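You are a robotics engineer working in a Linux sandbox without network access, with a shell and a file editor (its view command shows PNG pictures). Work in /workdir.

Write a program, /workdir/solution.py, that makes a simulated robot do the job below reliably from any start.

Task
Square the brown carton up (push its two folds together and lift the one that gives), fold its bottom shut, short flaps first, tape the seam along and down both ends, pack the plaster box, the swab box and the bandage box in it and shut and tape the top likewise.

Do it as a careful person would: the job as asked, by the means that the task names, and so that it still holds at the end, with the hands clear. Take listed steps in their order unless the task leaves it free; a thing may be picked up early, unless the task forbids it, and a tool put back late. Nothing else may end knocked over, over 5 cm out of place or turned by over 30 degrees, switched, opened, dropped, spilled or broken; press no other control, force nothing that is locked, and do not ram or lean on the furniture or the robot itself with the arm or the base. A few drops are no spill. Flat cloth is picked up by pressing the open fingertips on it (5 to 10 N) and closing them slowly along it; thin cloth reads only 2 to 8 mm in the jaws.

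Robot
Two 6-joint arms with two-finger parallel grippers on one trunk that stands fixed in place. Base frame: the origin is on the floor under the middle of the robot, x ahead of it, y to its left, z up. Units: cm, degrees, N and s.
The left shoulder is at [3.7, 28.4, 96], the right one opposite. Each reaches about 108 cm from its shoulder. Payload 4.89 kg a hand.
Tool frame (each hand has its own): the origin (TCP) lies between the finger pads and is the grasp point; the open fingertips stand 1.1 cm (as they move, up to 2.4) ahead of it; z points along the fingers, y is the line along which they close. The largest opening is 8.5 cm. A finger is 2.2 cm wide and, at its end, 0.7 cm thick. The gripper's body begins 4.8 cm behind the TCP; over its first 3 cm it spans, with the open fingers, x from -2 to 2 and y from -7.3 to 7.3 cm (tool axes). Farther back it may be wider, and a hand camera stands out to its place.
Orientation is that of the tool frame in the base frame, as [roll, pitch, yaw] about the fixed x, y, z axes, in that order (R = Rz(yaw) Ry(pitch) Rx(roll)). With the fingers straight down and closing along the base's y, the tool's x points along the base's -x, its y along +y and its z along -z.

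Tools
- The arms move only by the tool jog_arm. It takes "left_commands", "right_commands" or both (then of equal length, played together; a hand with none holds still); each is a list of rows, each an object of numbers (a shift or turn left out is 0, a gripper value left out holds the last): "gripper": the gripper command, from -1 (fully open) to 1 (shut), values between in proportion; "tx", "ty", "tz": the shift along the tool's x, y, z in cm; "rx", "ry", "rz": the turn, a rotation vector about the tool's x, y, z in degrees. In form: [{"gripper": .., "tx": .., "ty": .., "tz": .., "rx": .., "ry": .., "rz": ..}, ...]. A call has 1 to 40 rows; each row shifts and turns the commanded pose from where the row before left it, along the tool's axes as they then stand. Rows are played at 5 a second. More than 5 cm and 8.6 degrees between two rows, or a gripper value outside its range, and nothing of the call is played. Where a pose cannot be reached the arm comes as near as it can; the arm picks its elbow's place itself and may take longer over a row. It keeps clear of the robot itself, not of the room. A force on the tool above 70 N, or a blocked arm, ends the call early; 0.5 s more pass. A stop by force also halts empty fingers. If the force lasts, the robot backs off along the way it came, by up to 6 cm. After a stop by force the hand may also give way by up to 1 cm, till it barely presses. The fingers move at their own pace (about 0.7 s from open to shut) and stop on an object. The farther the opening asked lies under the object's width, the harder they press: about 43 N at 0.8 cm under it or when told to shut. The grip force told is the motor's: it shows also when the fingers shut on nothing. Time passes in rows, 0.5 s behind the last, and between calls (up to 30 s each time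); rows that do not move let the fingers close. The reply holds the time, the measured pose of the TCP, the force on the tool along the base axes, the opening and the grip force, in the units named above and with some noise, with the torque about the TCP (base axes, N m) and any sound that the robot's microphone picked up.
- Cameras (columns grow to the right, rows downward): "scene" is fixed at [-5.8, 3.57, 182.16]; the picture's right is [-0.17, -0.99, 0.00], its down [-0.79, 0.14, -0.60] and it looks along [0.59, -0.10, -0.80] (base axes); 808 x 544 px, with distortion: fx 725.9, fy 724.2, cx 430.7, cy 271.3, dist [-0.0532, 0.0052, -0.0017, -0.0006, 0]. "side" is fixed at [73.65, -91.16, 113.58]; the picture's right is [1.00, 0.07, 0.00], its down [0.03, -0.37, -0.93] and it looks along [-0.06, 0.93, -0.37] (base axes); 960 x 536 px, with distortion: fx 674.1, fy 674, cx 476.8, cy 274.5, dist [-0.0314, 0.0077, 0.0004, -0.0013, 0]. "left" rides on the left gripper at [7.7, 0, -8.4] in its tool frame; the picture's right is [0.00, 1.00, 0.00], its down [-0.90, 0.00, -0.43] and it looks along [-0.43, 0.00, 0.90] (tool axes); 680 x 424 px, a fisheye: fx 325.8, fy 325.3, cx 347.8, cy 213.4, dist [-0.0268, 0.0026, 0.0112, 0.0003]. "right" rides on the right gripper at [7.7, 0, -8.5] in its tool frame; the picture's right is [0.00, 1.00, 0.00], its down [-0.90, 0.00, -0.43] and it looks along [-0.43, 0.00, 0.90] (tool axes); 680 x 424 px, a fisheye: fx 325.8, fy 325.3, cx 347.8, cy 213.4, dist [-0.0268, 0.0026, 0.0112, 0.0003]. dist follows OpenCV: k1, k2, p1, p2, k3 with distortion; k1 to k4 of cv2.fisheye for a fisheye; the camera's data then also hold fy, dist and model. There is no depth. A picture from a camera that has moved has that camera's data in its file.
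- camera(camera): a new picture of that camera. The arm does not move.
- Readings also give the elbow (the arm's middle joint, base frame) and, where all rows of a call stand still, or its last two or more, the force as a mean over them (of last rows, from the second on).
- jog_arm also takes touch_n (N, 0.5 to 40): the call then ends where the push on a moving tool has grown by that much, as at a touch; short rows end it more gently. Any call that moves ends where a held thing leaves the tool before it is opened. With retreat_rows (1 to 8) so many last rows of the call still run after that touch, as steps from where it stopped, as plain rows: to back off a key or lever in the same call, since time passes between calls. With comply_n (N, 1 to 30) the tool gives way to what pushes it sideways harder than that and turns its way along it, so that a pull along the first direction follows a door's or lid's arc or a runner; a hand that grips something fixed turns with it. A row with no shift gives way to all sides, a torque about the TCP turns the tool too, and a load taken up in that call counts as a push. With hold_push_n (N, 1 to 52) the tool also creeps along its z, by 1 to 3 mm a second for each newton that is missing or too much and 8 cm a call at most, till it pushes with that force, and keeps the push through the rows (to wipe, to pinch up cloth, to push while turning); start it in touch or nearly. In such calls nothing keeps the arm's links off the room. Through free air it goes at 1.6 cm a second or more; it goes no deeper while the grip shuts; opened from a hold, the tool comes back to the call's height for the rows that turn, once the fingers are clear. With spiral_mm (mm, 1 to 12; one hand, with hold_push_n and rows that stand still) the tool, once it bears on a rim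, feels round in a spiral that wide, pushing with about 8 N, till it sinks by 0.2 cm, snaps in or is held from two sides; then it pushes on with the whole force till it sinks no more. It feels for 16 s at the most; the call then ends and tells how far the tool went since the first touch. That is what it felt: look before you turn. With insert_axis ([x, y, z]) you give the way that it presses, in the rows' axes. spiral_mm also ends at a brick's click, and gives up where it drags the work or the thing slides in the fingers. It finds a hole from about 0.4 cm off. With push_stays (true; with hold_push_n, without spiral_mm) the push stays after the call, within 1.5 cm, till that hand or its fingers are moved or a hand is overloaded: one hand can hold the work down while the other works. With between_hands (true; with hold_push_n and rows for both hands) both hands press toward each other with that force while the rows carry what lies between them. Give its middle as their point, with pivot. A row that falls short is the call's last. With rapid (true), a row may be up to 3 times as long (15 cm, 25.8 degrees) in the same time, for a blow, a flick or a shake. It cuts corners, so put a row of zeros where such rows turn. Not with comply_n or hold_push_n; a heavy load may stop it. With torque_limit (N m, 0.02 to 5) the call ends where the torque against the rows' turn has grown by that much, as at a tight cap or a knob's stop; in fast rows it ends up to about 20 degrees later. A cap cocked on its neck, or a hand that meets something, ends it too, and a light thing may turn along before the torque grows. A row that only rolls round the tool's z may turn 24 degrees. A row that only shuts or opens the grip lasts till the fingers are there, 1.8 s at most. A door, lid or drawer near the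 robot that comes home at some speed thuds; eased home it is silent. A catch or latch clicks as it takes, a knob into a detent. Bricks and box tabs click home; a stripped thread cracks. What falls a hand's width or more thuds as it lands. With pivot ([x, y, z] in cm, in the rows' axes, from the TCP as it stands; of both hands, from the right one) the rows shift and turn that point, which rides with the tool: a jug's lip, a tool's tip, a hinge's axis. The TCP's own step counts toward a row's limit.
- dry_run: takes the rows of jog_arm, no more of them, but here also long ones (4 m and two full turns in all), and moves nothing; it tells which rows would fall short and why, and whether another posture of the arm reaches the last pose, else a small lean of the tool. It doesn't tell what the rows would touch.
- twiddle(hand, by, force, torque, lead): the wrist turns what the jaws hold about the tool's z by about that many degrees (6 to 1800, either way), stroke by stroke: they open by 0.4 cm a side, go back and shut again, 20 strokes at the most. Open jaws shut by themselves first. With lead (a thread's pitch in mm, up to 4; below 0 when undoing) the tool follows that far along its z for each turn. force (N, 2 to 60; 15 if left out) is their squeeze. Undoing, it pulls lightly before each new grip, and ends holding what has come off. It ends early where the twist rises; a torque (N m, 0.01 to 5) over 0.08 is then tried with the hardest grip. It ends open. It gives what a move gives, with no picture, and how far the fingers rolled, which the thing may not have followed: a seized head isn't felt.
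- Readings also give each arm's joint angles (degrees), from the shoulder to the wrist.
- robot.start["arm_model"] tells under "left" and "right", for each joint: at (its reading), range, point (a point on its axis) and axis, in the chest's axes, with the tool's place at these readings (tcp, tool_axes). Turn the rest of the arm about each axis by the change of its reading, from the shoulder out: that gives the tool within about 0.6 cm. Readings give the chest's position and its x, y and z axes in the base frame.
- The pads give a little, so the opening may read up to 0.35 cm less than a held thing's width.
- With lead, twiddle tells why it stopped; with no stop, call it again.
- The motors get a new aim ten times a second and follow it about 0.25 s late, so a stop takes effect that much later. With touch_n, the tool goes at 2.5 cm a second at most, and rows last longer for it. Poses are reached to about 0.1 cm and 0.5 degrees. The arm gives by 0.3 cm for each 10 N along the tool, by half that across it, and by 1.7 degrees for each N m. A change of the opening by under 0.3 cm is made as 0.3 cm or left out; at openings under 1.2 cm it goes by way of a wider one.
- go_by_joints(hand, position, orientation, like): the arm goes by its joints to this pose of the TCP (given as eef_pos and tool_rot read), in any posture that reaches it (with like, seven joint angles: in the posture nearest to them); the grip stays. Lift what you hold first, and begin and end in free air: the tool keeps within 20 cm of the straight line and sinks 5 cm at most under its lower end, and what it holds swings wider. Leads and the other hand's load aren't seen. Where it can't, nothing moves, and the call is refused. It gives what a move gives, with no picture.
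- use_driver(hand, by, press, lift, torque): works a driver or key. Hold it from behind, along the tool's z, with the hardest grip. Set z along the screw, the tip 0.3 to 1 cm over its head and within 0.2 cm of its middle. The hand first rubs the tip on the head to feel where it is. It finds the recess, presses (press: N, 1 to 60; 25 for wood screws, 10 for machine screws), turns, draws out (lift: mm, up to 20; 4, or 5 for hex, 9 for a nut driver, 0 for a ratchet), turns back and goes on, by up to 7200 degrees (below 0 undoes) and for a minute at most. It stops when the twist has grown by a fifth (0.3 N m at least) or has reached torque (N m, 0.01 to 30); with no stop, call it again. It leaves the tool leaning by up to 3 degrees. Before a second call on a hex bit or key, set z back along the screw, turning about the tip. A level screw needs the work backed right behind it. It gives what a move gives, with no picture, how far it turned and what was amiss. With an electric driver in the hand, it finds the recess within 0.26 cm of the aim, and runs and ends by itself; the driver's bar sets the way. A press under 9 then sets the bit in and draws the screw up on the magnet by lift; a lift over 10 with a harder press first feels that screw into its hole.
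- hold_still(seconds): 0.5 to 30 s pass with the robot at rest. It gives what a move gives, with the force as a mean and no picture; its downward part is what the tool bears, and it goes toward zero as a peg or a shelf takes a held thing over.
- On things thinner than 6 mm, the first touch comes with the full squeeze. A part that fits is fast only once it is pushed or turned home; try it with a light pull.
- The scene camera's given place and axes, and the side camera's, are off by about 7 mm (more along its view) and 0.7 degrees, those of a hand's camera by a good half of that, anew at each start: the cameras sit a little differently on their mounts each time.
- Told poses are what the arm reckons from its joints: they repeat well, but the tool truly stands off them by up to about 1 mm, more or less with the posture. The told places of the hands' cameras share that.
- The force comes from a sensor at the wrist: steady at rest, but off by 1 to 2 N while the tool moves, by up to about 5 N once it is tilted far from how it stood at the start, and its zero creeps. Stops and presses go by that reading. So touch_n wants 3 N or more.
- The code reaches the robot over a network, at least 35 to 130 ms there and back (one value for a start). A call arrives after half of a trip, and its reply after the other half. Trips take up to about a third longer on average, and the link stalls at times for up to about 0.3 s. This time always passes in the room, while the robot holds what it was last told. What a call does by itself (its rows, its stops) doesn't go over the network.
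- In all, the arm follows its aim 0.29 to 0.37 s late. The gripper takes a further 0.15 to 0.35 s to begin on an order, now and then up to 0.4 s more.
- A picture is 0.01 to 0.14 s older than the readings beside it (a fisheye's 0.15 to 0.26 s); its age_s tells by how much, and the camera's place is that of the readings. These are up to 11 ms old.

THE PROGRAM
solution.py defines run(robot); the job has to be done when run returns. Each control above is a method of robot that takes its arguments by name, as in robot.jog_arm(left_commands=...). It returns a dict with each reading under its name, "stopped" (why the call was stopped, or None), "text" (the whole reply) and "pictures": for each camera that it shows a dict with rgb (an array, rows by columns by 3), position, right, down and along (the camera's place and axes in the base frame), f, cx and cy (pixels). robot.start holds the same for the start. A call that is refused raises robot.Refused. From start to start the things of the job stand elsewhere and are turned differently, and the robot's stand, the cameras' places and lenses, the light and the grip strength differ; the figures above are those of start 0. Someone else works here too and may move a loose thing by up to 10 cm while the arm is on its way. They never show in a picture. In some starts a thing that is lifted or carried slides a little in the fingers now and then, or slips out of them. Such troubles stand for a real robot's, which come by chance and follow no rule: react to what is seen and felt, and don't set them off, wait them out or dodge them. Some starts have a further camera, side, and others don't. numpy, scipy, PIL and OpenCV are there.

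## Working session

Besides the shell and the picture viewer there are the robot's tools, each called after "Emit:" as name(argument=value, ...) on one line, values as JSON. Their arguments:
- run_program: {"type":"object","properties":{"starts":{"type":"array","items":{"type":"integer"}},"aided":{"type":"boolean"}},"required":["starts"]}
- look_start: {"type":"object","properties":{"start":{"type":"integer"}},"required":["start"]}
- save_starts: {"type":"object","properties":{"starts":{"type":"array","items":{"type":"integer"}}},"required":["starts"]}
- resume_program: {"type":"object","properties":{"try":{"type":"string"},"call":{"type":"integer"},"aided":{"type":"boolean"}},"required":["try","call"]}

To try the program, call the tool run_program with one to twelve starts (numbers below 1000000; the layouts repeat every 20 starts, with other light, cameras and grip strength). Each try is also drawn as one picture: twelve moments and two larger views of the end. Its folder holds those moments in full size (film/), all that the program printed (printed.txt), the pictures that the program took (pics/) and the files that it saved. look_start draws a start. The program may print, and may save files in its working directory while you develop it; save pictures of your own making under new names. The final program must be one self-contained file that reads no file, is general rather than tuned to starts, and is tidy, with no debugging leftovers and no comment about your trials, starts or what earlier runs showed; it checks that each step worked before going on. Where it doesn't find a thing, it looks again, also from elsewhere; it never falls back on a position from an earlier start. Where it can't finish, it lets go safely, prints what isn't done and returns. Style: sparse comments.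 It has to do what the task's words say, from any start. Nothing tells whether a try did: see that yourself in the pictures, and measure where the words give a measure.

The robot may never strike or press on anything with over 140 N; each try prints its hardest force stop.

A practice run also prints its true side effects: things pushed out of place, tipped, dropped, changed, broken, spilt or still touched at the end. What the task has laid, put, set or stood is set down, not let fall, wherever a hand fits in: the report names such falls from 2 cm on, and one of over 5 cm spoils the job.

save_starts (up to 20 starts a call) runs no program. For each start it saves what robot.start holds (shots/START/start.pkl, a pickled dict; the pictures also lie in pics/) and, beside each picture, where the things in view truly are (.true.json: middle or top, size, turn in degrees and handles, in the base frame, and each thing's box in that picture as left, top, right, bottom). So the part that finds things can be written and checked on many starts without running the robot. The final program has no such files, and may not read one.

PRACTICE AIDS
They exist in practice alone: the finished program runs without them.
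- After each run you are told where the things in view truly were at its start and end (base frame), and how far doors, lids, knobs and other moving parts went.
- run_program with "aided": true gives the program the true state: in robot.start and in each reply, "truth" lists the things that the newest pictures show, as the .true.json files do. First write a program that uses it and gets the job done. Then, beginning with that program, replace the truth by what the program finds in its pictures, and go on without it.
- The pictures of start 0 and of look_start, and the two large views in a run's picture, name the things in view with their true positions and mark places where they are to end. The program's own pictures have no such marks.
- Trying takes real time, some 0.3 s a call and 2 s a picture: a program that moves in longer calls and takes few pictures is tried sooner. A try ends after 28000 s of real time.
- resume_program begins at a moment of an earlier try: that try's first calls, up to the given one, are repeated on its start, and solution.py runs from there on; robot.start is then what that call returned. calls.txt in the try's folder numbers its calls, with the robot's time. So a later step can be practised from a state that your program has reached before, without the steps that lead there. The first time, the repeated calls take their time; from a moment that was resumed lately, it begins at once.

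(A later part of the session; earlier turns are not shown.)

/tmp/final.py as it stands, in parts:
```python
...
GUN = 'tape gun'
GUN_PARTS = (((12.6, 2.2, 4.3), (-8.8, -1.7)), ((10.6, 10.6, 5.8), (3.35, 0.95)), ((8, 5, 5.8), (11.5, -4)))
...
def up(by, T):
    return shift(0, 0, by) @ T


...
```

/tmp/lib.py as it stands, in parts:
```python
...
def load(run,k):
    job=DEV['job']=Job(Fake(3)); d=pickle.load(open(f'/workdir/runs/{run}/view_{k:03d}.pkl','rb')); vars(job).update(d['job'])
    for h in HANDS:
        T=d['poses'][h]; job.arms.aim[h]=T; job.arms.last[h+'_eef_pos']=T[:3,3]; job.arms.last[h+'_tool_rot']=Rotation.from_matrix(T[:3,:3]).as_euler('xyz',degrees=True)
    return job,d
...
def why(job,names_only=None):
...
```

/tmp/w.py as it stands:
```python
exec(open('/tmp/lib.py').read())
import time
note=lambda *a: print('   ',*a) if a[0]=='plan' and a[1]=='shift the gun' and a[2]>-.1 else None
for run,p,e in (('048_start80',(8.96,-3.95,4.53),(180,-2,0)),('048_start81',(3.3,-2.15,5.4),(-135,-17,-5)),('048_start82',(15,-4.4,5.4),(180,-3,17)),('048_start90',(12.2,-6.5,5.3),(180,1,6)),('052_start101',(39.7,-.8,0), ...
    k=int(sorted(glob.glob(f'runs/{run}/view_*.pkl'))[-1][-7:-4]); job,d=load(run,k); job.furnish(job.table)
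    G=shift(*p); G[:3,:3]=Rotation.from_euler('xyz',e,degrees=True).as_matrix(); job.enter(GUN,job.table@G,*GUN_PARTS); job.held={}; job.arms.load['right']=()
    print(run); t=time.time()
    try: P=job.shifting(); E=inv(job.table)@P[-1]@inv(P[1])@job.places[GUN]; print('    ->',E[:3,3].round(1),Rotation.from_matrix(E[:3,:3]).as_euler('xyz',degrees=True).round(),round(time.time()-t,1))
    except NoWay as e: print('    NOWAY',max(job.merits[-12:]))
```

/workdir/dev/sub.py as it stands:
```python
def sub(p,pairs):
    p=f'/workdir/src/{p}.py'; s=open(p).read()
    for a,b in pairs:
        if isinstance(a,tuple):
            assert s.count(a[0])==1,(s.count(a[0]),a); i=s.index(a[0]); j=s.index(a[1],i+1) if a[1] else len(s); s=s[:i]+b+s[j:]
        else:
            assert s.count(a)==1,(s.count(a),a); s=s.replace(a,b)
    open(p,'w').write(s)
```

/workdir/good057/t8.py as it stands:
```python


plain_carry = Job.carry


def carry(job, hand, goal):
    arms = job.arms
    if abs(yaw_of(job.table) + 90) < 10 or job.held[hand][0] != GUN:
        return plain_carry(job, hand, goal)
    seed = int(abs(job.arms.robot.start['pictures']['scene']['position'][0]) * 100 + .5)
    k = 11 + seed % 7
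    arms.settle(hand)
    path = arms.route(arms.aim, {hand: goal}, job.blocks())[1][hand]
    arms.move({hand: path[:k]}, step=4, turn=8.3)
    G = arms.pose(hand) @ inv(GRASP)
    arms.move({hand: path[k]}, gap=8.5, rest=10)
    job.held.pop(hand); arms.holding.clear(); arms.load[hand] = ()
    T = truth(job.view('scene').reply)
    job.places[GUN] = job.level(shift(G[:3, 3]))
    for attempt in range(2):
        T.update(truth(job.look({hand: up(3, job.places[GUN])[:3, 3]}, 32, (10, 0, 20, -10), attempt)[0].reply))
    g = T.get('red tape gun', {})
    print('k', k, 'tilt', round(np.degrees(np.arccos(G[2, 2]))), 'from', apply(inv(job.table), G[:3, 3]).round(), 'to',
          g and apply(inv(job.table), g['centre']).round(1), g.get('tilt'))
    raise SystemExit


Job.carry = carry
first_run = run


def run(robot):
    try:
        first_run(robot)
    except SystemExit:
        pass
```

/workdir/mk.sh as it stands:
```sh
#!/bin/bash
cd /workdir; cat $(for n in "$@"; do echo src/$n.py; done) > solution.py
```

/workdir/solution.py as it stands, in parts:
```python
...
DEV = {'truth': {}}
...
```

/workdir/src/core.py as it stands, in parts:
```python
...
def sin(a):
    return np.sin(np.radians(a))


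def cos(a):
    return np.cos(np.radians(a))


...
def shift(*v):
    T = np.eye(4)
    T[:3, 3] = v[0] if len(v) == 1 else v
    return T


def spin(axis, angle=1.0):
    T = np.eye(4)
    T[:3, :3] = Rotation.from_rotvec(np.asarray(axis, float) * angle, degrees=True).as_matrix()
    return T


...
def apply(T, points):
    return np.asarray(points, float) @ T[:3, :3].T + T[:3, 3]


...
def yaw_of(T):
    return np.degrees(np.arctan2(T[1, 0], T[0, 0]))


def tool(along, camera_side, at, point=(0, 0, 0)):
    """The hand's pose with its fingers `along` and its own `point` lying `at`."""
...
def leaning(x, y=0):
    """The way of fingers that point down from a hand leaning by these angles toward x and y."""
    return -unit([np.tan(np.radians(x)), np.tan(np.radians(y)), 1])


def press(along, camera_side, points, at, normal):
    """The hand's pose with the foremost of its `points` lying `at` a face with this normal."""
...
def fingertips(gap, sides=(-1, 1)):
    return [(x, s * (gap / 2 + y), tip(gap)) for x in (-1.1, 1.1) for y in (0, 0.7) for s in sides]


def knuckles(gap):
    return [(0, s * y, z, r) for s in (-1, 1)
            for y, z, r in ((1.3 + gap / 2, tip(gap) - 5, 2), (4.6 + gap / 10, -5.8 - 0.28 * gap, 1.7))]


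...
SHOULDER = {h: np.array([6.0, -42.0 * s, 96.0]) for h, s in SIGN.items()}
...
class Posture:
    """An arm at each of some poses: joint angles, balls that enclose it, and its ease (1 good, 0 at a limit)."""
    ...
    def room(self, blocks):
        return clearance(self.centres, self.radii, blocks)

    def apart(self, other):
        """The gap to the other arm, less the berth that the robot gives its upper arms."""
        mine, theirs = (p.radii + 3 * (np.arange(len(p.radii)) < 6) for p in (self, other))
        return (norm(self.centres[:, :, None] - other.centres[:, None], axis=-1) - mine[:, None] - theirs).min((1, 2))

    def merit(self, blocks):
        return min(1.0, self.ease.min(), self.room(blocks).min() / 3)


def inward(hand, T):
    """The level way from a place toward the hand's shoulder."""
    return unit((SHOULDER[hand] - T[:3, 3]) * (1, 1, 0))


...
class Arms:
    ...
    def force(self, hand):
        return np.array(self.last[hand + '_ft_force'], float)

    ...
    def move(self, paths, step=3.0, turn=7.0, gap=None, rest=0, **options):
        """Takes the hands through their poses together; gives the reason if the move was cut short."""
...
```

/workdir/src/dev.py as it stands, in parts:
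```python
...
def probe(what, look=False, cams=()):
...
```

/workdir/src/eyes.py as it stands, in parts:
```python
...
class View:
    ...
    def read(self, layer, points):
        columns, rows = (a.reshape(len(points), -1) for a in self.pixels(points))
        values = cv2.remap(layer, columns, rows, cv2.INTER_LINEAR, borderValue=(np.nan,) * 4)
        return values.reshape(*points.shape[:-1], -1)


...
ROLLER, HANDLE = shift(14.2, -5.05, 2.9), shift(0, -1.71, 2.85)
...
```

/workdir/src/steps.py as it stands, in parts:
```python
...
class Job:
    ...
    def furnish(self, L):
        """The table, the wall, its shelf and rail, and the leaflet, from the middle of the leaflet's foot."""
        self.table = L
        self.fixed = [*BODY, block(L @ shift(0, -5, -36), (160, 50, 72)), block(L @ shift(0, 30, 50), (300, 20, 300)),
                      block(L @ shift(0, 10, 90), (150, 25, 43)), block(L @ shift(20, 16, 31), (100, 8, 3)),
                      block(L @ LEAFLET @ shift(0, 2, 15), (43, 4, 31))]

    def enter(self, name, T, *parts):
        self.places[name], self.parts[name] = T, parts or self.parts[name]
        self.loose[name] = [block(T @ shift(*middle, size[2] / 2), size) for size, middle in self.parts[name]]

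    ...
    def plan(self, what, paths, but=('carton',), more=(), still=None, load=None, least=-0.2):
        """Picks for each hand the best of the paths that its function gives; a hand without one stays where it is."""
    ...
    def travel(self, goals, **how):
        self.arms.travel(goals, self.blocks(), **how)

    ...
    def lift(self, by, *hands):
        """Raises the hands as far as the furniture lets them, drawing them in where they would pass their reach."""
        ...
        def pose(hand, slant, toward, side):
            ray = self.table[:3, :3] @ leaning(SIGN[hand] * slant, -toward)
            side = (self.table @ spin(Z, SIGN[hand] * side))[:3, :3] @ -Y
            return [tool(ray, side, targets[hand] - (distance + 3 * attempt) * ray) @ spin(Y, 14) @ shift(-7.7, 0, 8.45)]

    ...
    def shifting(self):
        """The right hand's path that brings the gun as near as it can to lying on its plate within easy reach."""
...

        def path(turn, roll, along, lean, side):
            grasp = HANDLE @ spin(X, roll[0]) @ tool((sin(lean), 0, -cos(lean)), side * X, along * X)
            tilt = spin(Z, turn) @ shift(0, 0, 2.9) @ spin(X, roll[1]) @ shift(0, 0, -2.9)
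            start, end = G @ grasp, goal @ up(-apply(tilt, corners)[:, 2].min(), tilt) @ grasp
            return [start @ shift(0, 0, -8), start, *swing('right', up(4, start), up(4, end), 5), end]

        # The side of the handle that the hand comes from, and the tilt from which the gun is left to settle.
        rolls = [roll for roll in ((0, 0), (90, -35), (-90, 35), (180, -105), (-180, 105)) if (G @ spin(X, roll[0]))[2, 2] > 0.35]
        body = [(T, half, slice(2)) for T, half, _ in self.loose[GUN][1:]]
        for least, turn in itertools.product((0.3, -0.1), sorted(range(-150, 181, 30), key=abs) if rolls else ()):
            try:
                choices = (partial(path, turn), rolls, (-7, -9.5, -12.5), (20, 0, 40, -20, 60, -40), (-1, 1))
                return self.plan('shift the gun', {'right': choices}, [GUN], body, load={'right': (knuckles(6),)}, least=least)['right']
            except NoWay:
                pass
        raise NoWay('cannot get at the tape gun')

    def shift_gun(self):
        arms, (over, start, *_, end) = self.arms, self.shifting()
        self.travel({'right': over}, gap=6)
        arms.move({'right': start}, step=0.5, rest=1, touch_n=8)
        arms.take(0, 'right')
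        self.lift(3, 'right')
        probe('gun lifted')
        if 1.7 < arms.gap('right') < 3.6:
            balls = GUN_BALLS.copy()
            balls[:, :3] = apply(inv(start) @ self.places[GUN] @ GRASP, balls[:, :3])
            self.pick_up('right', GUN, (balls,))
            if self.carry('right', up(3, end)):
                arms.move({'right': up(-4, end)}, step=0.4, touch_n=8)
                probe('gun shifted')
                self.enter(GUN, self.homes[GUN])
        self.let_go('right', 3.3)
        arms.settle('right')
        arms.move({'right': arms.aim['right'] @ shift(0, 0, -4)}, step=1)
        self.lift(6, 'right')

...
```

```bash
cd /workdir && cat src/t8.py src/t1.py && cat > /tmp/w2.py <<'E'
exec(open('/tmp/lib.py').read())
import time
for run,p,e in (('048_start80',(8.96,-3.95,4.53),(180,-2,0)),('048_start81',(3.3,-2.15,5.4),(-135,-17,-5)),('048_start90',(12.2,-6.5,5.3),(180,1,6)),('052_start101',(39.7,-.8,0),(0,0,176)),('055_start235',(35.5,-17.9,0),(0,0,162))):
    k=int(sorted(glob.glob(f'runs/{run}/view_*.pkl'))[-1][-7:-4]); job,d=load(run,k); job.furnish(job.table)
    G=shift(*p); G[:3,:3]=Rotation.from_euler('xyz',e,degrees=True).as_matrix(); job.enter(GUN,job.table@G,*GUN_PARTS); job.held={}; job.arms.load['right']=()
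    G=job.places[GUN]
    print(run,'handle at',(G@HANDLE@shift(-8,0,0))[:3,3].round(1),'dist',norm(((G@HANDLE@shift(-8,0,0))[:3,3]-SHOULDER['right'])[:2]).round(1), 'carton', (inv(job.table)@job.places['carton'])[:2,3].round(1))
    blocks=job.blocks(GUN); names=['beam','mast','table','wall','shelf','rail','leaflet']+[n for n in job.loose if n!=GUN for _ in job.loose[n]]
    body=[(T, half, slice(2)) for T, half, _ in job.loose[GUN][1:]]; blocks+=body; names+=['gunbody']*2
    left=Posture('left',[job.arms.pose('left')]*2)
    R=[]
    for roll in range(-180,180,15):
      if (G@spin(X,roll))[2,2]<0.35: continue
      for along in (-4.7,-7,-9.5,-12.5,-14):
        for lean in range(-60,61,10):
          for side in (-1,1):
            g=G@HANDLE@spin(X,roll)@tool((sin(lean),0,-cos(lean)),side*X,along*X)
            P=Posture('right',[g@shift(0,0,-6),g],(knuckles(6),))
            rooms=[P.room([b]).min() for b in blocks]; j=int(np.argmin(rooms))
            R.append((round(min(P.merit(blocks),(P.apart(left).min()-1)/4),2),roll,along,lean,side,round(P.ease.min(),2),round(rooms[j],1),names[j],round(P.apart(left).min(),1)))
    R.sort(key=lambda r:-r[0])
    for r in R[:2]: print('  any ',r)
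    for r in [r for r in R if r[1]%90==0][:3]: print('  face',r)
E
python3 /tmp/w2.py
```

```text
plain_carry, plain_bring = Job.carry, Job.bring_gun


def bring_gun(job):
    arms, hand = job.arms, 'right'
    n = DEV['drops'] = DEV.get('drops', 0) + 1
    note('GOT IT', n, arms.last['time'])
    if n > 3:
        raise SystemExit
    rng = np.random.default_rng(int(abs(arms.robot.start['pictures']['scene']['position'][0]) * 100 + .5) + 1000 * n)
    k = int(rng.integers(3, 16))
    arms.settle(hand)
    path = arms.route(arms.aim, {hand: job.gun(14.5, 3, -80)}, job.blocks())[1][hand]
    arms.move({hand: path[:k]}, step=4, turn=8.3)
    G = arms.pose(hand) @ inv(GRASP)
    arms.move({hand: path[k]}, gap=2.9, rest=6)
    arms.grip(0, hand)
    note('DROP k', k, 'tilt', round(np.degrees(np.arccos(G[2, 2]))), 'from', apply(inv(job.table), G[:3, 3]).round(), arms.gap(hand))
    job.places[GUN] = job.level(shift(arms.aim[hand][:3, 3]))
    return False


Job.bring_gun = bring_gun
first_run = run


def run(robot):
    try:
        first_run(robot)
    except SystemExit:
        pass


plain_run, plain_init, plain_give_up = run, Job.__init__, Job.give_up


def init(job, robot):
    DEV['job'] = job
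    plain_init(job, robot)


def give_up(job):
    probe('failed', cams=['scene', 'left', 'right'])
    note('FAILED')
    plain_give_up(job)


Job.__init__, Job.give_up = init, give_up


def run(robot):
    plain_run(robot)
    print(DEV['job'].arms.last['time'], DEV['job'].stance)
048_start80 handle at [ 86.7 -12.   73.3] dist 86.1 carton [ -9.7 -20.3]
  any  (np.float64(-0.08), -165, -4.7, 0, -1, np.float64(3.55), np.float64(-0.3), 'leaflet', np.float64(8.8))
  any  (np.float64(-0.08), -165, -4.7, 0, 1, np.float64(3.55), np.float64(-0.3), 'leaflet', np.float64(8.8))
  face (np.float64(-0.52), -180, -4.7, 0, -1, np.float64(1.67), np.float64(-1.6), 'leaflet', np.float64(9.0))
  face (np.float64(-0.52), -180, -4.7, 0, 1, np.float64(1.67), np.float64(-1.6), 'leaflet', np.float64(9.0))
  face (np.float64(-0.53), -180, -4.7, -10, -1, np.float64(0.82), np.float64(-1.6), 'leaflet', np.float64(8.6))
048_start81 handle at [73.5 -0.2 74.3] dist 79.4 carton [ -7.  -18.8]
  any  (np.float64(-0.54), 165, -4.7, -40, -1, np.float64(3.04), np.float64(-1.6), 'leaflet', np.float64(9.5))
  any  (np.float64(-0.61), 165, -4.7, -50, -1, np.float64(2.62), np.float64(-1.8), 'leaflet', np.float64(9.6))
  face (np.float64(-1.06), -180, -4.7, -60, -1, np.float64(1.84), np.float64(-3.2), 'gunbody', np.float64(10.1))
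  face (np.float64(-1.06), -180, -7, -60, -1, np.float64(1.82), np.float64(-3.2), 'gunbody', np.float64(9.4))
  face (np.float64(-1.07), -180, -4.7, -50, 1, np.float64(1.68), np.float64(-3.2), 'carton', np.float64(10.5))
048_start90 handle at [79.  -2.6 74.5] dist 83.0 carton [ -3.8 -18.1]
  any  (np.float64(-0.03), -180, -4.7, -10, -1, np.float64(1.67), np.float64(-0.1), 'carton', np.float64(13.3))
  any  (np.float64(-0.03), -180, -4.7, -10, 1, np.float64(1.67), np.float64(-0.1), 'carton', np.float64(13.3))
  face (np.float64(-0.03), -180, -4.7, -10, -1, np.float64(1.67), np.float64(-0.1), 'carton', np.float64(13.3))
  face (np.float64(-0.03), -180, -4.7, -10, 1, np.float64(1.67), np.float64(-0.1), 'carton', np.float64(13.3))
  face (np.float64(-0.1), -180, -4.7, -20, -1, np.float64(0.78), np.float64(-0.3), 'gunbody', np.float64(13.0))
052_start101 handle at [109.9 -37.   74.8] dist 104.1 carton [ -7.  -18.6]
  any  (np.float64(0.17), -30, -7, -20, -1, np.float64(0.3), np.float64(0.5), 'gunbody', np.float64(9.3))
  any  (np.float64(0.06), -30, -7, -20, 1, np.float64(0.3), np.float64(0.2), 'gunbody', np.float64(9.3))
  face (np.float64(-0.66), 0, -4.7, -50, -1, np.float64(-0.66), np.float64(-1.6), 'gunbody', np.float64(0.1))
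  face (np.float64(-0.75), 0, -4.7, -40, -1, np.float64(-0.75), np.float64(-1.2), 'gunbody', np.float64(1.4))
  face (np.float64(-1.03), 0, -4.7, -40, 1, np.float64(-0.75), np.float64(-3.1), 'gunbody', np.float64(1.4))
055_start235 handle at [108.1 -50.4  74.7] dist 102.4 carton [ -9.7 -19.5]
  any  (np.float64(0.45), -30, -7, -10, -1, np.float64(0.45), np.float64(1.3), 'table', np.float64(20.4))
  any  (np.float64(0.45), -30, -7, -10, 1, np.float64(0.45), np.float64(1.3), 'table', np.float64(20.4))
  face (np.float64(-0.81), 0, -4.7, -50, -1, np.float64(-0.81), np.float64(-1.6), 'gunbody', np.float64(10.2))
  face (np.float64(-0.86), 0, -4.7, -40, -1, np.float64(-0.86), np.float64(-1.2), 'gunbody', np.float64(11.0))
  face (np.float64(-1.03), 0, -4.7, -40, 1, np.float64(-0.86), np.float64(-3.1), 'gunbody', np.float64(11.0))
```

```bash
cd /workdir && cat > /tmp/e.py <<'E'
exec(open('dev/sub.py').read())
sub('steps',[("""    def shift_gun(self):
        arms, (over, start, *_, end) = self.arms, self.shifting()
        self.travel({'right': over}, gap=6)
""","""    def dragging(self):
        \"\"\"The right hand's path that draws the gun by its hub to where its handle can be got at.\"\"\"
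        G = inv(self.table) @ self.places[GUN]
        hub, handle = apply(G, [(3.3, 1, 2.9), (-8, -1.7, 2.9)])
        u, v = max(31 - handle[0], 26 - G[0, 3]), max(-19 - handle[1], 8 - self.edge - hub[1])

        def path(side, lean, toward):
            T = press(leaning(lean, -toward), side * X, fingertips(4), hub * (1, 1, 2), Z)
            return [self.table @ shift(by) @ T for by in (7 * Z, 2.5 * Z, -2.5 * Z, max(u, 0) * X, u * X + v * Y)]

        return self.plan('drag the gun', {'right': (path, (-1, 1), (0, 15, -15, 30, -30), (10, 25, 35, 0))}, [GUN])['right']

    def drag_gun(self):
        arms, (over, near, under, *way) = self.arms, self.dragging()
        self.travel({'right': over}, gap=4)
        arms.move({'right': near}, step=1, touch_n=4)
        push = 12 + float(arms.force('right')[2])
        if arms.move({'right': under}, step=0.3, touch_n=4):
            start = arms.aim['right']
            arms.move({'right': [start] * 5 + [up(start[2, 3] - T[2, 3], T) for T in way]}, step=0.8,
                      hold_push_n=max(push, 5), insert_axis=(-start[2, :3]).tolist())
            self.enter(GUN, shift((way[-1] - near)[:3, 3] * (1, 1, 0)) @ self.places[GUN])
        probe('gun dragged')
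        self.lift(7, 'right')

    def shift_gun(self):
        arms = self.arms
        try:
            over, start, *_, end = self.shifting()
        except NoWay:
            return self.drag_gun()
        self.travel({'right': over}, gap=6)
""")])
E
python3 /tmp/e.py && python3 - <<'E'
s=open('/tmp/w.py').read()
s=s.replace("    except NoWay as e: print('    NOWAY',max(job.merits[-12:]))","""    except NoWay as e:
        print('    NOWAY',round(time.time()-t,1))
        try:
            P=job.dragging(); print('    drag',round(job.merits[-1],2),job.picks); job.enter(GUN,shift((P[-1]-P[1])[:3,3]*(1,1,0))@job.places[GUN]); print('    at',(inv(job.table)@job.places[GUN])[:3,3].round(1))
            P=job.shifting(); E=inv(job.table)@P[-1]@inv(P[1])@job.places[GUN]; print('    ->',E[:3,3].round(1),Rotation.from_matrix(E[:3,:3]).as_euler('xyz',degrees=True).round(),round(time.time()-t,1))
        except NoWay as e: print('    NOWAY2',e,max(job.merits[-1:]))""")
open('/tmp/w.py','w').write(s)
E
python3 /tmp/w.py
```

```text
048_start80
    NOWAY 2.2
    NOWAY2 no way for the arms to drag the gun -1.7465585805754802
048_start81
    NOWAY 3.3
    drag 0.32 {'right': (-1, -15, 25), 'left': None}
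    at [ 38.1 -22.8   5.4]
    plan shift the gun -0.08 {'right': ((180, -105), -7, 0, -1), 'left': None}
    plan shift the gun -0.02 {'right': ((180, -105), -7, -20, -1), 'left': None}
    plan shift the gun -0.05 {'right': ((180, -105), -7, -40, -1), 'left': None}
    plan shift the gun -0.08 {'right': ((-180, 105), -7, 0, -1), 'left': None}
    plan shift the gun -0.02 {'right': ((-180, 105), -7, -20, -1), 'left': None}
    plan shift the gun -0.08 {'right': ((-180, 105), -7, -40, -1), 'left': None}
    plan shift the gun -0.08 {'right': ((180, -105), -7, 0, -1), 'left': None}
    -> [35.7 -9.3  7.5] [-105.   -0.   42.] 5.2
048_start82
    plan shift the gun -0.02 {'right': ((-180, 105), -12.5, -20, 1), 'left': None}
    plan shift the gun 0.4 {'right': ((180, -105), -9.5, -20, 1), 'left': None}
    -> [ 34.3 -12.4   7.5] [-105.    0.   30.] 0.4
048_start90
    NOWAY 2.2
    drag -0.01 {'right': (1, 0, 35), 'left': None}
    at [ 39.2 -19.8   5.3]
    plan shift the gun 0.77 {'right': ((180, -105), -12.5, 0, -1), 'left': None}
    -> [ 35.4 -11.    7.5] [-105.    0.   60.] 2.4
052_start101
    NOWAY 1.1
    drag 1.0 {'right': (-1, 0, 35), 'left': None}
    at [ 26.  -20.1   0. ]
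    plan shift the gun 1.0 {'right': ((0, 0), -7, 20, -1), 'left': None}
    -> [33.9 -6.6  0. ] [ 0.  0. 72.] 1.2
052_start106
    plan shift the gun 0.31 {'right': ((-90, 35), -12.5, 40, -1), 'left': None}
    -> [30.9 -4.3  3.7] [35. -0. 82.] 0.0
052_start110
    plan shift the gun 0.52 {'right': ((90, -35), -7, -20, -1), 'left': None}
    -> [ 33.8 -12.1   3.6] [-35.   0.  30.] 0.2
055_start235
    NOWAY 1.1
    drag 1.0 {'right': (-1, 0, 35), 'left': None}
    at [ 26.  -18.1   0. ]
    NOWAY2 cannot get at the tape gun -1.4391676118311238
```

```bash
cd /workdir && cat > /tmp/w3.py <<'E'
exec(open('/tmp/lib.py').read())
for run,p,e,f in (('048_start80',(8.96,-3.95,4.53),(180,-2,0),'dragging'),('055_start235',(26,-18.1,0),(0,0,162),'shifting')):
    k=int(sorted(glob.glob(f'runs/{run}/view_*.pkl'))[-1][-7:-4]); job,d=load(run,k); job.furnish(job.table)
    G=shift(*p); G[:3,:3]=Rotation.from_euler('xyz',e,degrees=True).as_matrix(); job.enter(GUN,job.table@G,*GUN_PARTS); job.held={}; job.arms.load['right']=()
    print(run, (inv(job.table)@job.homes[GUN])[:3,3].round(1), round(yaw_of(job.table)), job.table[:3,3].round(1)); DEV['top']=2
    why(job,'drag' if f=='dragging' else 'shift'); 
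    try: getattr(job,f)()
    except NoWay as e: print(e)
E
python3 /tmp/w3.py
```

```text
048_start80 [ 33.  -10.4   0. ] -45 [87.6 -9.6 71.9]
   drag the gun right merit -1.75 (-1, -15, 35) ease -1.51@3/5 q=[-12  92   0 123  69  43] room -5.2 carton@2
   drag the gun right merit -1.75 (1, -15, 35) ease -1.51@3/5 q=[ -12   92    0  123   69 -137] room -5.2 carton@2
  -> drag the gun -1.75 {'right': (-1, -15, 35), 'left': None}
055_start235 [32.6 -7.3  0. ] -45 [90.5 -6.3 71.9]
  -> take the gun 0.46 {'right': (8,), 'left': None}
   shift the gun right merit -1.69 ((0, 0), -9.5, 0, -1) ease -1.69@6/8 q=[ -8  85   0  85  90 -55] room 3.9 table@1
   shift the gun right merit -1.69 ((0, 0), -9.5, 0, 1) ease -1.69@6/8 q=[ -8  85   0  85  90 125] room 3.9 table@1
  -> shift the gun -1.69 {'right': ((0, 0), -9.5, 0, -1), 'left': None}
```

```bash
cd /workdir && cat > /tmp/e.py <<'E'
exec(open('dev/sub.py').read())
sub('steps',[("2.5 * Z, -2.5 * Z, max(u, 0) * X, u * X + v * Y)]","2.5 * Z, -2 * Z, max(19 - G[0, 3], 0) * X, (u, v, 0))]"),
("(0, 15, -15, 30, -30), (10, 25, 35, 0))}, [GUN])","(0, 15, -15, 30, -30), (10, 25, 35, 45, 0))}, [GUN])"),
("        def path(turn, roll, along, lean, side):\n","        def path(nearer, turn, roll, along, lean, side):\n"),
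("            start, end = G @ grasp, goal @ up(-apply(tilt, corners)[:, 2].min(), tilt) @ grasp\n",
 "            start = G @ grasp\n            end = shift(nearer * inward('right', goal)) @ goal @ up(-apply(tilt, corners)[:, 2].min(), tilt) @ grasp\n"),
("""        for least, turn in itertools.product((0.3, -0.1), sorted(range(-150, 181, 30), key=abs) if rolls else ()):
            try:
                choices = (partial(path, turn), rolls,""","""        turns = sorted(range(-150, 181, 30), key=abs) if rolls else ()
        for (nearer, least), turn in itertools.product(((0, 0.3), (8, 0.3), (0, -0.1), (8, -0.1)), turns):
            try:
                choices = (partial(path, nearer, turn), rolls,""")])
E
python3 /tmp/e.py; sed -i 's/a\[2\]>-.1/a[2]>.29/' /tmp/w.py; python3 /tmp/w.py; ./mk.sh core eyes steps dev t1; python3 dev/sim.py 3 9 | tail -8; V=1 python3 dev/sim.py 3 9 | grep -E "shift|drag"
```

```text
048_start80
    NOWAY 4.5
    drag 0.36 {'right': (-1, -15, 10), 'left': None}
    at [ 38.9 -20.4   4.5]
    plan shift the gun 0.69 {'right': ((180, -105), -12.5, 20, -1), 'left': None}
    -> [ 35.4 -11.8   7.5] [-105.    0.   60.] 4.7
048_start81
    NOWAY 6.7
    drag 1.0 {'right': (1, 15, 25), 'left': None}
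    at [ 38.1 -22.8   5.4]
    -> [35.7 -9.3  7.5] [-105.   -0.   42.] 10.4
048_start82
    plan shift the gun 0.4 {'right': ((180, -105), -9.5, -20, 1), 'left': None}
    -> [ 34.3 -12.4   7.5] [-105.    0.   30.] 0.4
048_start90
    NOWAY 4.4
    drag 1.0 {'right': (1, 0, 10), 'left': None}
    at [ 39.2 -19.8   5.3]
    plan shift the gun 0.77 {'right': ((180, -105), -12.5, 0, -1), 'left': None}
    -> [ 35.4 -11.    7.5] [-105.    0.   60.] 4.6
052_start101
    NOWAY 2.2
    drag 1.0 {'right': (-1, 0, 35), 'left': None}
    at [ 26.  -20.1   0. ]
    plan shift the gun 1.0 {'right': ((0, 0), -7, 20, -1), 'left': None}
    -> [33.9 -6.6  0. ] [ 0.  0. 72.] 2.3
052_start106
    plan shift the gun 0.31 {'right': ((-90, 35), -12.5, 40, -1), 'left': None}
    -> [30.9 -4.3  3.7] [35. -0. 82.] 0.1
052_start110
    plan shift the gun 0.52 {'right': ((90, -35), -7, -20, -1), 'left': None}
    -> [ 33.8 -12.1   3.6] [-35.   0.  30.] 0.2
055_start235
    NOWAY 2.3
    drag 1.0 {'right': (-1, 0, 35), 'left': None}
    at [ 26.  -18.1   0. ]
    -> [ 27.4 -13.4  -0. ] [   0.    0. -178.] 4.3
3 rows 2176 ease 1.28 0.25 room 0.9 -0.1 apart 3.6 | ROOM [ 6.4 -2.1] 0.46 | ROOM None 0.66 | PLACE 0.16 [ -8.  -14.4] 48 | route -0.84 | take the gun -0.77  | take the gun -0.77  | take the gun -0.28  | take the gun -2.03  | take the gun -1.44  | take the gun 0.38  | route -0.35 | hold the carton from behind 0.33  | route -0.26 | turn the carton over 0.29  | route -0.8 | hold the carton from behind 0.33  | route -0.56
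9 rows 2184 ease 0.52 0.56 room 2.9 2.0 apart 3.3 | ROOM [-6.4 -1.9] 0.74 | ROOM None 0.94 | PLACE 0.4 [ -8.  -20.1] 0 | take the gun -0.26  | take the gun -0.26  | take the gun -0.56 
3 rows 2176 ease 1.28 0.25 room 0.9 -0.1 apart 3.6 | plan look 1.0 {(5, 15, 0), (5, 15, 0)} | plan look 1.0 {(35, 15, 0), (35, 15, 0)} | ROOM [ 6.4 -2.1] 0.46 | plan slide the carton 1.0 {(-1, 10, 0), None} | plan look 1.0 {(35, 15, 0), (35, 15, 0)} | ROOM None 0.66 | plan square the carton 0.46 {(), (1, 0)} | plan square the carton 0.46 {(), (1, 0)} | plan look 1.0 {(35, 15, 0), (35, 15, 0)} | PLACE 0.16 [ -8.  -14.4] 48 | plan turn the carton over 0.73 {((45, 0), 45), ((26, 20), 0)} | plan look 1.0 {(35, 15, 0), (35, 15, 0)} | route -0.84 | plan fold the short flaps 1.0 {(1, 20), (-1, 45, 25)} | plan fold the front flap 0.65 {(-1, 35, 25, -12), None} | plan fold the back flap 1.0 {(-1, 35), None} | plan look 1.0 {(35, 15, 0), None} | plan look 1.0 {(10, 15, 0), None} | plan take the gun -0.77 {(1.5,), None} | plan take the gun -0.77 {(1.5,), None} | plan take the gun -0.28 {(1.5,), None} | plan take the gun -2.03 {(1.5,), None} | plan take the gun -1.44 {(1.5,), None} | plan take the gun 0.38 {(1.5,), None} | plan take the gun 0.82 {(1.5,), None} | plan shift the gun 1.0 {((0, 0), -7, 0, -1), None} | plan look 1.0 {(10, 15, 0), None} | plan take the gun 0.82 {(1.5,), None} | route -0.35 | plan hold the carton from behind 0.33 {((-15, 40), -5, 30), (-48,)} | route -0.26 | plan turn the carton over 1.0 {((35, 0), 55), ((32, 135), 20)} | plan look 1.0 {(35, 15, 0), (35, 15, 0)} | plan turn the carton over 0.29 {((35, 0), 45), ((26, 20), 20)} | plan look 1.0 {(35, 15, 0), (35, 15, 0)} | plan open the flaps out 1.0 {(1, 30, 0), (1, 30, 0)} | plan look 1.0 {(35, 15, 0), (35, 15, 0)} | plan look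 1.0 {(10, 15, 0), None} | plan pack the plaster box 1.0 {((np.int64(-1), 0, np.float64(-1.2)), 0), None} | plan look 1.0 {(10, 15, 0), None} | plan pack the swab box 1.0 {((np.int64(-1), 20, np.float64(2.4)), 180), None} | plan look 1.0 {(10, 15, 0), None} | plan pack the bandage box 1.0 {((np.float64(-1.0), 0, np.float64(-1.2)), 180), None} | plan look 1.0 {(35, 15, 0), (35, 15, 0)} | plan fold the short flaps 0.64 {(1, 20), (-1, 35, 25)} | plan fold the front flap 0.69 {(-1, 35, 25, -12), None} | plan fold the back flap 1.0 {(-1, 35), None} | plan look 1.0 {(35, 15, 0), None} | plan look 1.0 {(10, 15, 0), None} | plan take the gun 0.82 {(1.5,), None} | route -0.8 | plan hold the carton from behind 0.33 {((-15, 40), -5, 30), (-48,)} | route -0.56
9 rows 2184 ease 0.52 0.56 room 2.9 2.0 apart 3.3 | plan look 1.0 {(5, 15, 0), (5, 25, 45)} | plan look 1.0 {(35, 15, 0), (35, 25, 45)} | ROOM [-6.4 -1.9] 0.74 | plan slide the carton 1.0 {(-1, 10, 0), None} | plan look 1.0 {(35, 15, 0), (35, 15, 45)} | ROOM None 0.94 | plan square the carton 0.74 {(), (1, 15)} | plan square the carton 0.74 {(), (1, 15)} | plan look 1.0 {(35, 15, 0), (35, 25, 0)} | PLACE 0.4 [ -8.  -20.1] 0 | plan turn the carton over 1.0 {((45, 0), 55), ((38, 25), 20)} | plan look 1.0 {(35, 15, 0), (35, 25, 45)} | plan fold the short flaps 0.68 {(1, 0), (1, 45, 25)} | plan fold the front flap 0.97 {(-1, 45, 25, 0), None} | plan fold the back flap 1.0 {(-1, 35), None} | plan look 1.0 {(35, 25, 45), None} | plan look 1.0 {(0, 25, 90), None} | plan take the gun -0.26 {(8,), None} | plan take the gun -0.26 {(8,), None} | plan take the gun -0.56 {(8,), None} | plan take the gun 0.57 {(8,), None} | plan shift the gun 1.0 {((0, 0), -12.5, 40, 1), None} | plan look 1.0 {(10, 25, 90), None} | plan take the gun 0.57 {(8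,), None} | plan hold the carton from behind 0.54 {((-15, 45), -5, 30), (-48,)} | plan turn the carton over 1.0 {((45, 0), 55), ((38, 25), 20)} | plan look 1.0 {(35, 15, 0), (35, 25, 45)} | plan turn the carton over 1.0 {((35, 0), 55), ((38, 25), 20)} | plan look 1.0 {(35, 15, 0), (35, 25, 45)} | plan open the flaps out 1.0 {(1, 30, 0), (1, 30, 0)} | plan look 1.0 {(35, 15, 0), (35, 25, 45)} | plan look 1.0 {(10, 15, 0), None} | plan pack the plaster box 1.0 {((np.int64(-1), -20, 0), 0), None} | plan look 1.0 {(10, 15, 0), None} | plan pack the swab box 0.81 {((np.int64(1), -10, np.float64(2.4)), 0), None} | plan look 1.0 {(10, 15, 0), None} | plan pack the bandage box 1.0 {((np.float64(-1.0), -10, np.float64(-2.4)), 0), None} | plan look 1.0 {(35, 15, 0), (35, 25, 45)} | plan fold the short flaps 0.96 {(1, 10), (1, 45, 25)} | plan fold the front flap 1.0 {(-1, 35, 25, 0), None} | plan fold the back flap 1.0 {(-1, 35), None} | plan look 1.0 {(35, 25, 45), None} | plan look 1.0 {(10, 25, 90), None} | plan take the gun 0.57 {(8,), None} | plan hold the carton from behind 0.41 {((-30, 40), -2, 30), (-39,)}
```

```bash
cd /workdir && ./mk.sh core eyes steps dev t1 t8; ls runs | tail -1
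```

```text
057_start277
```

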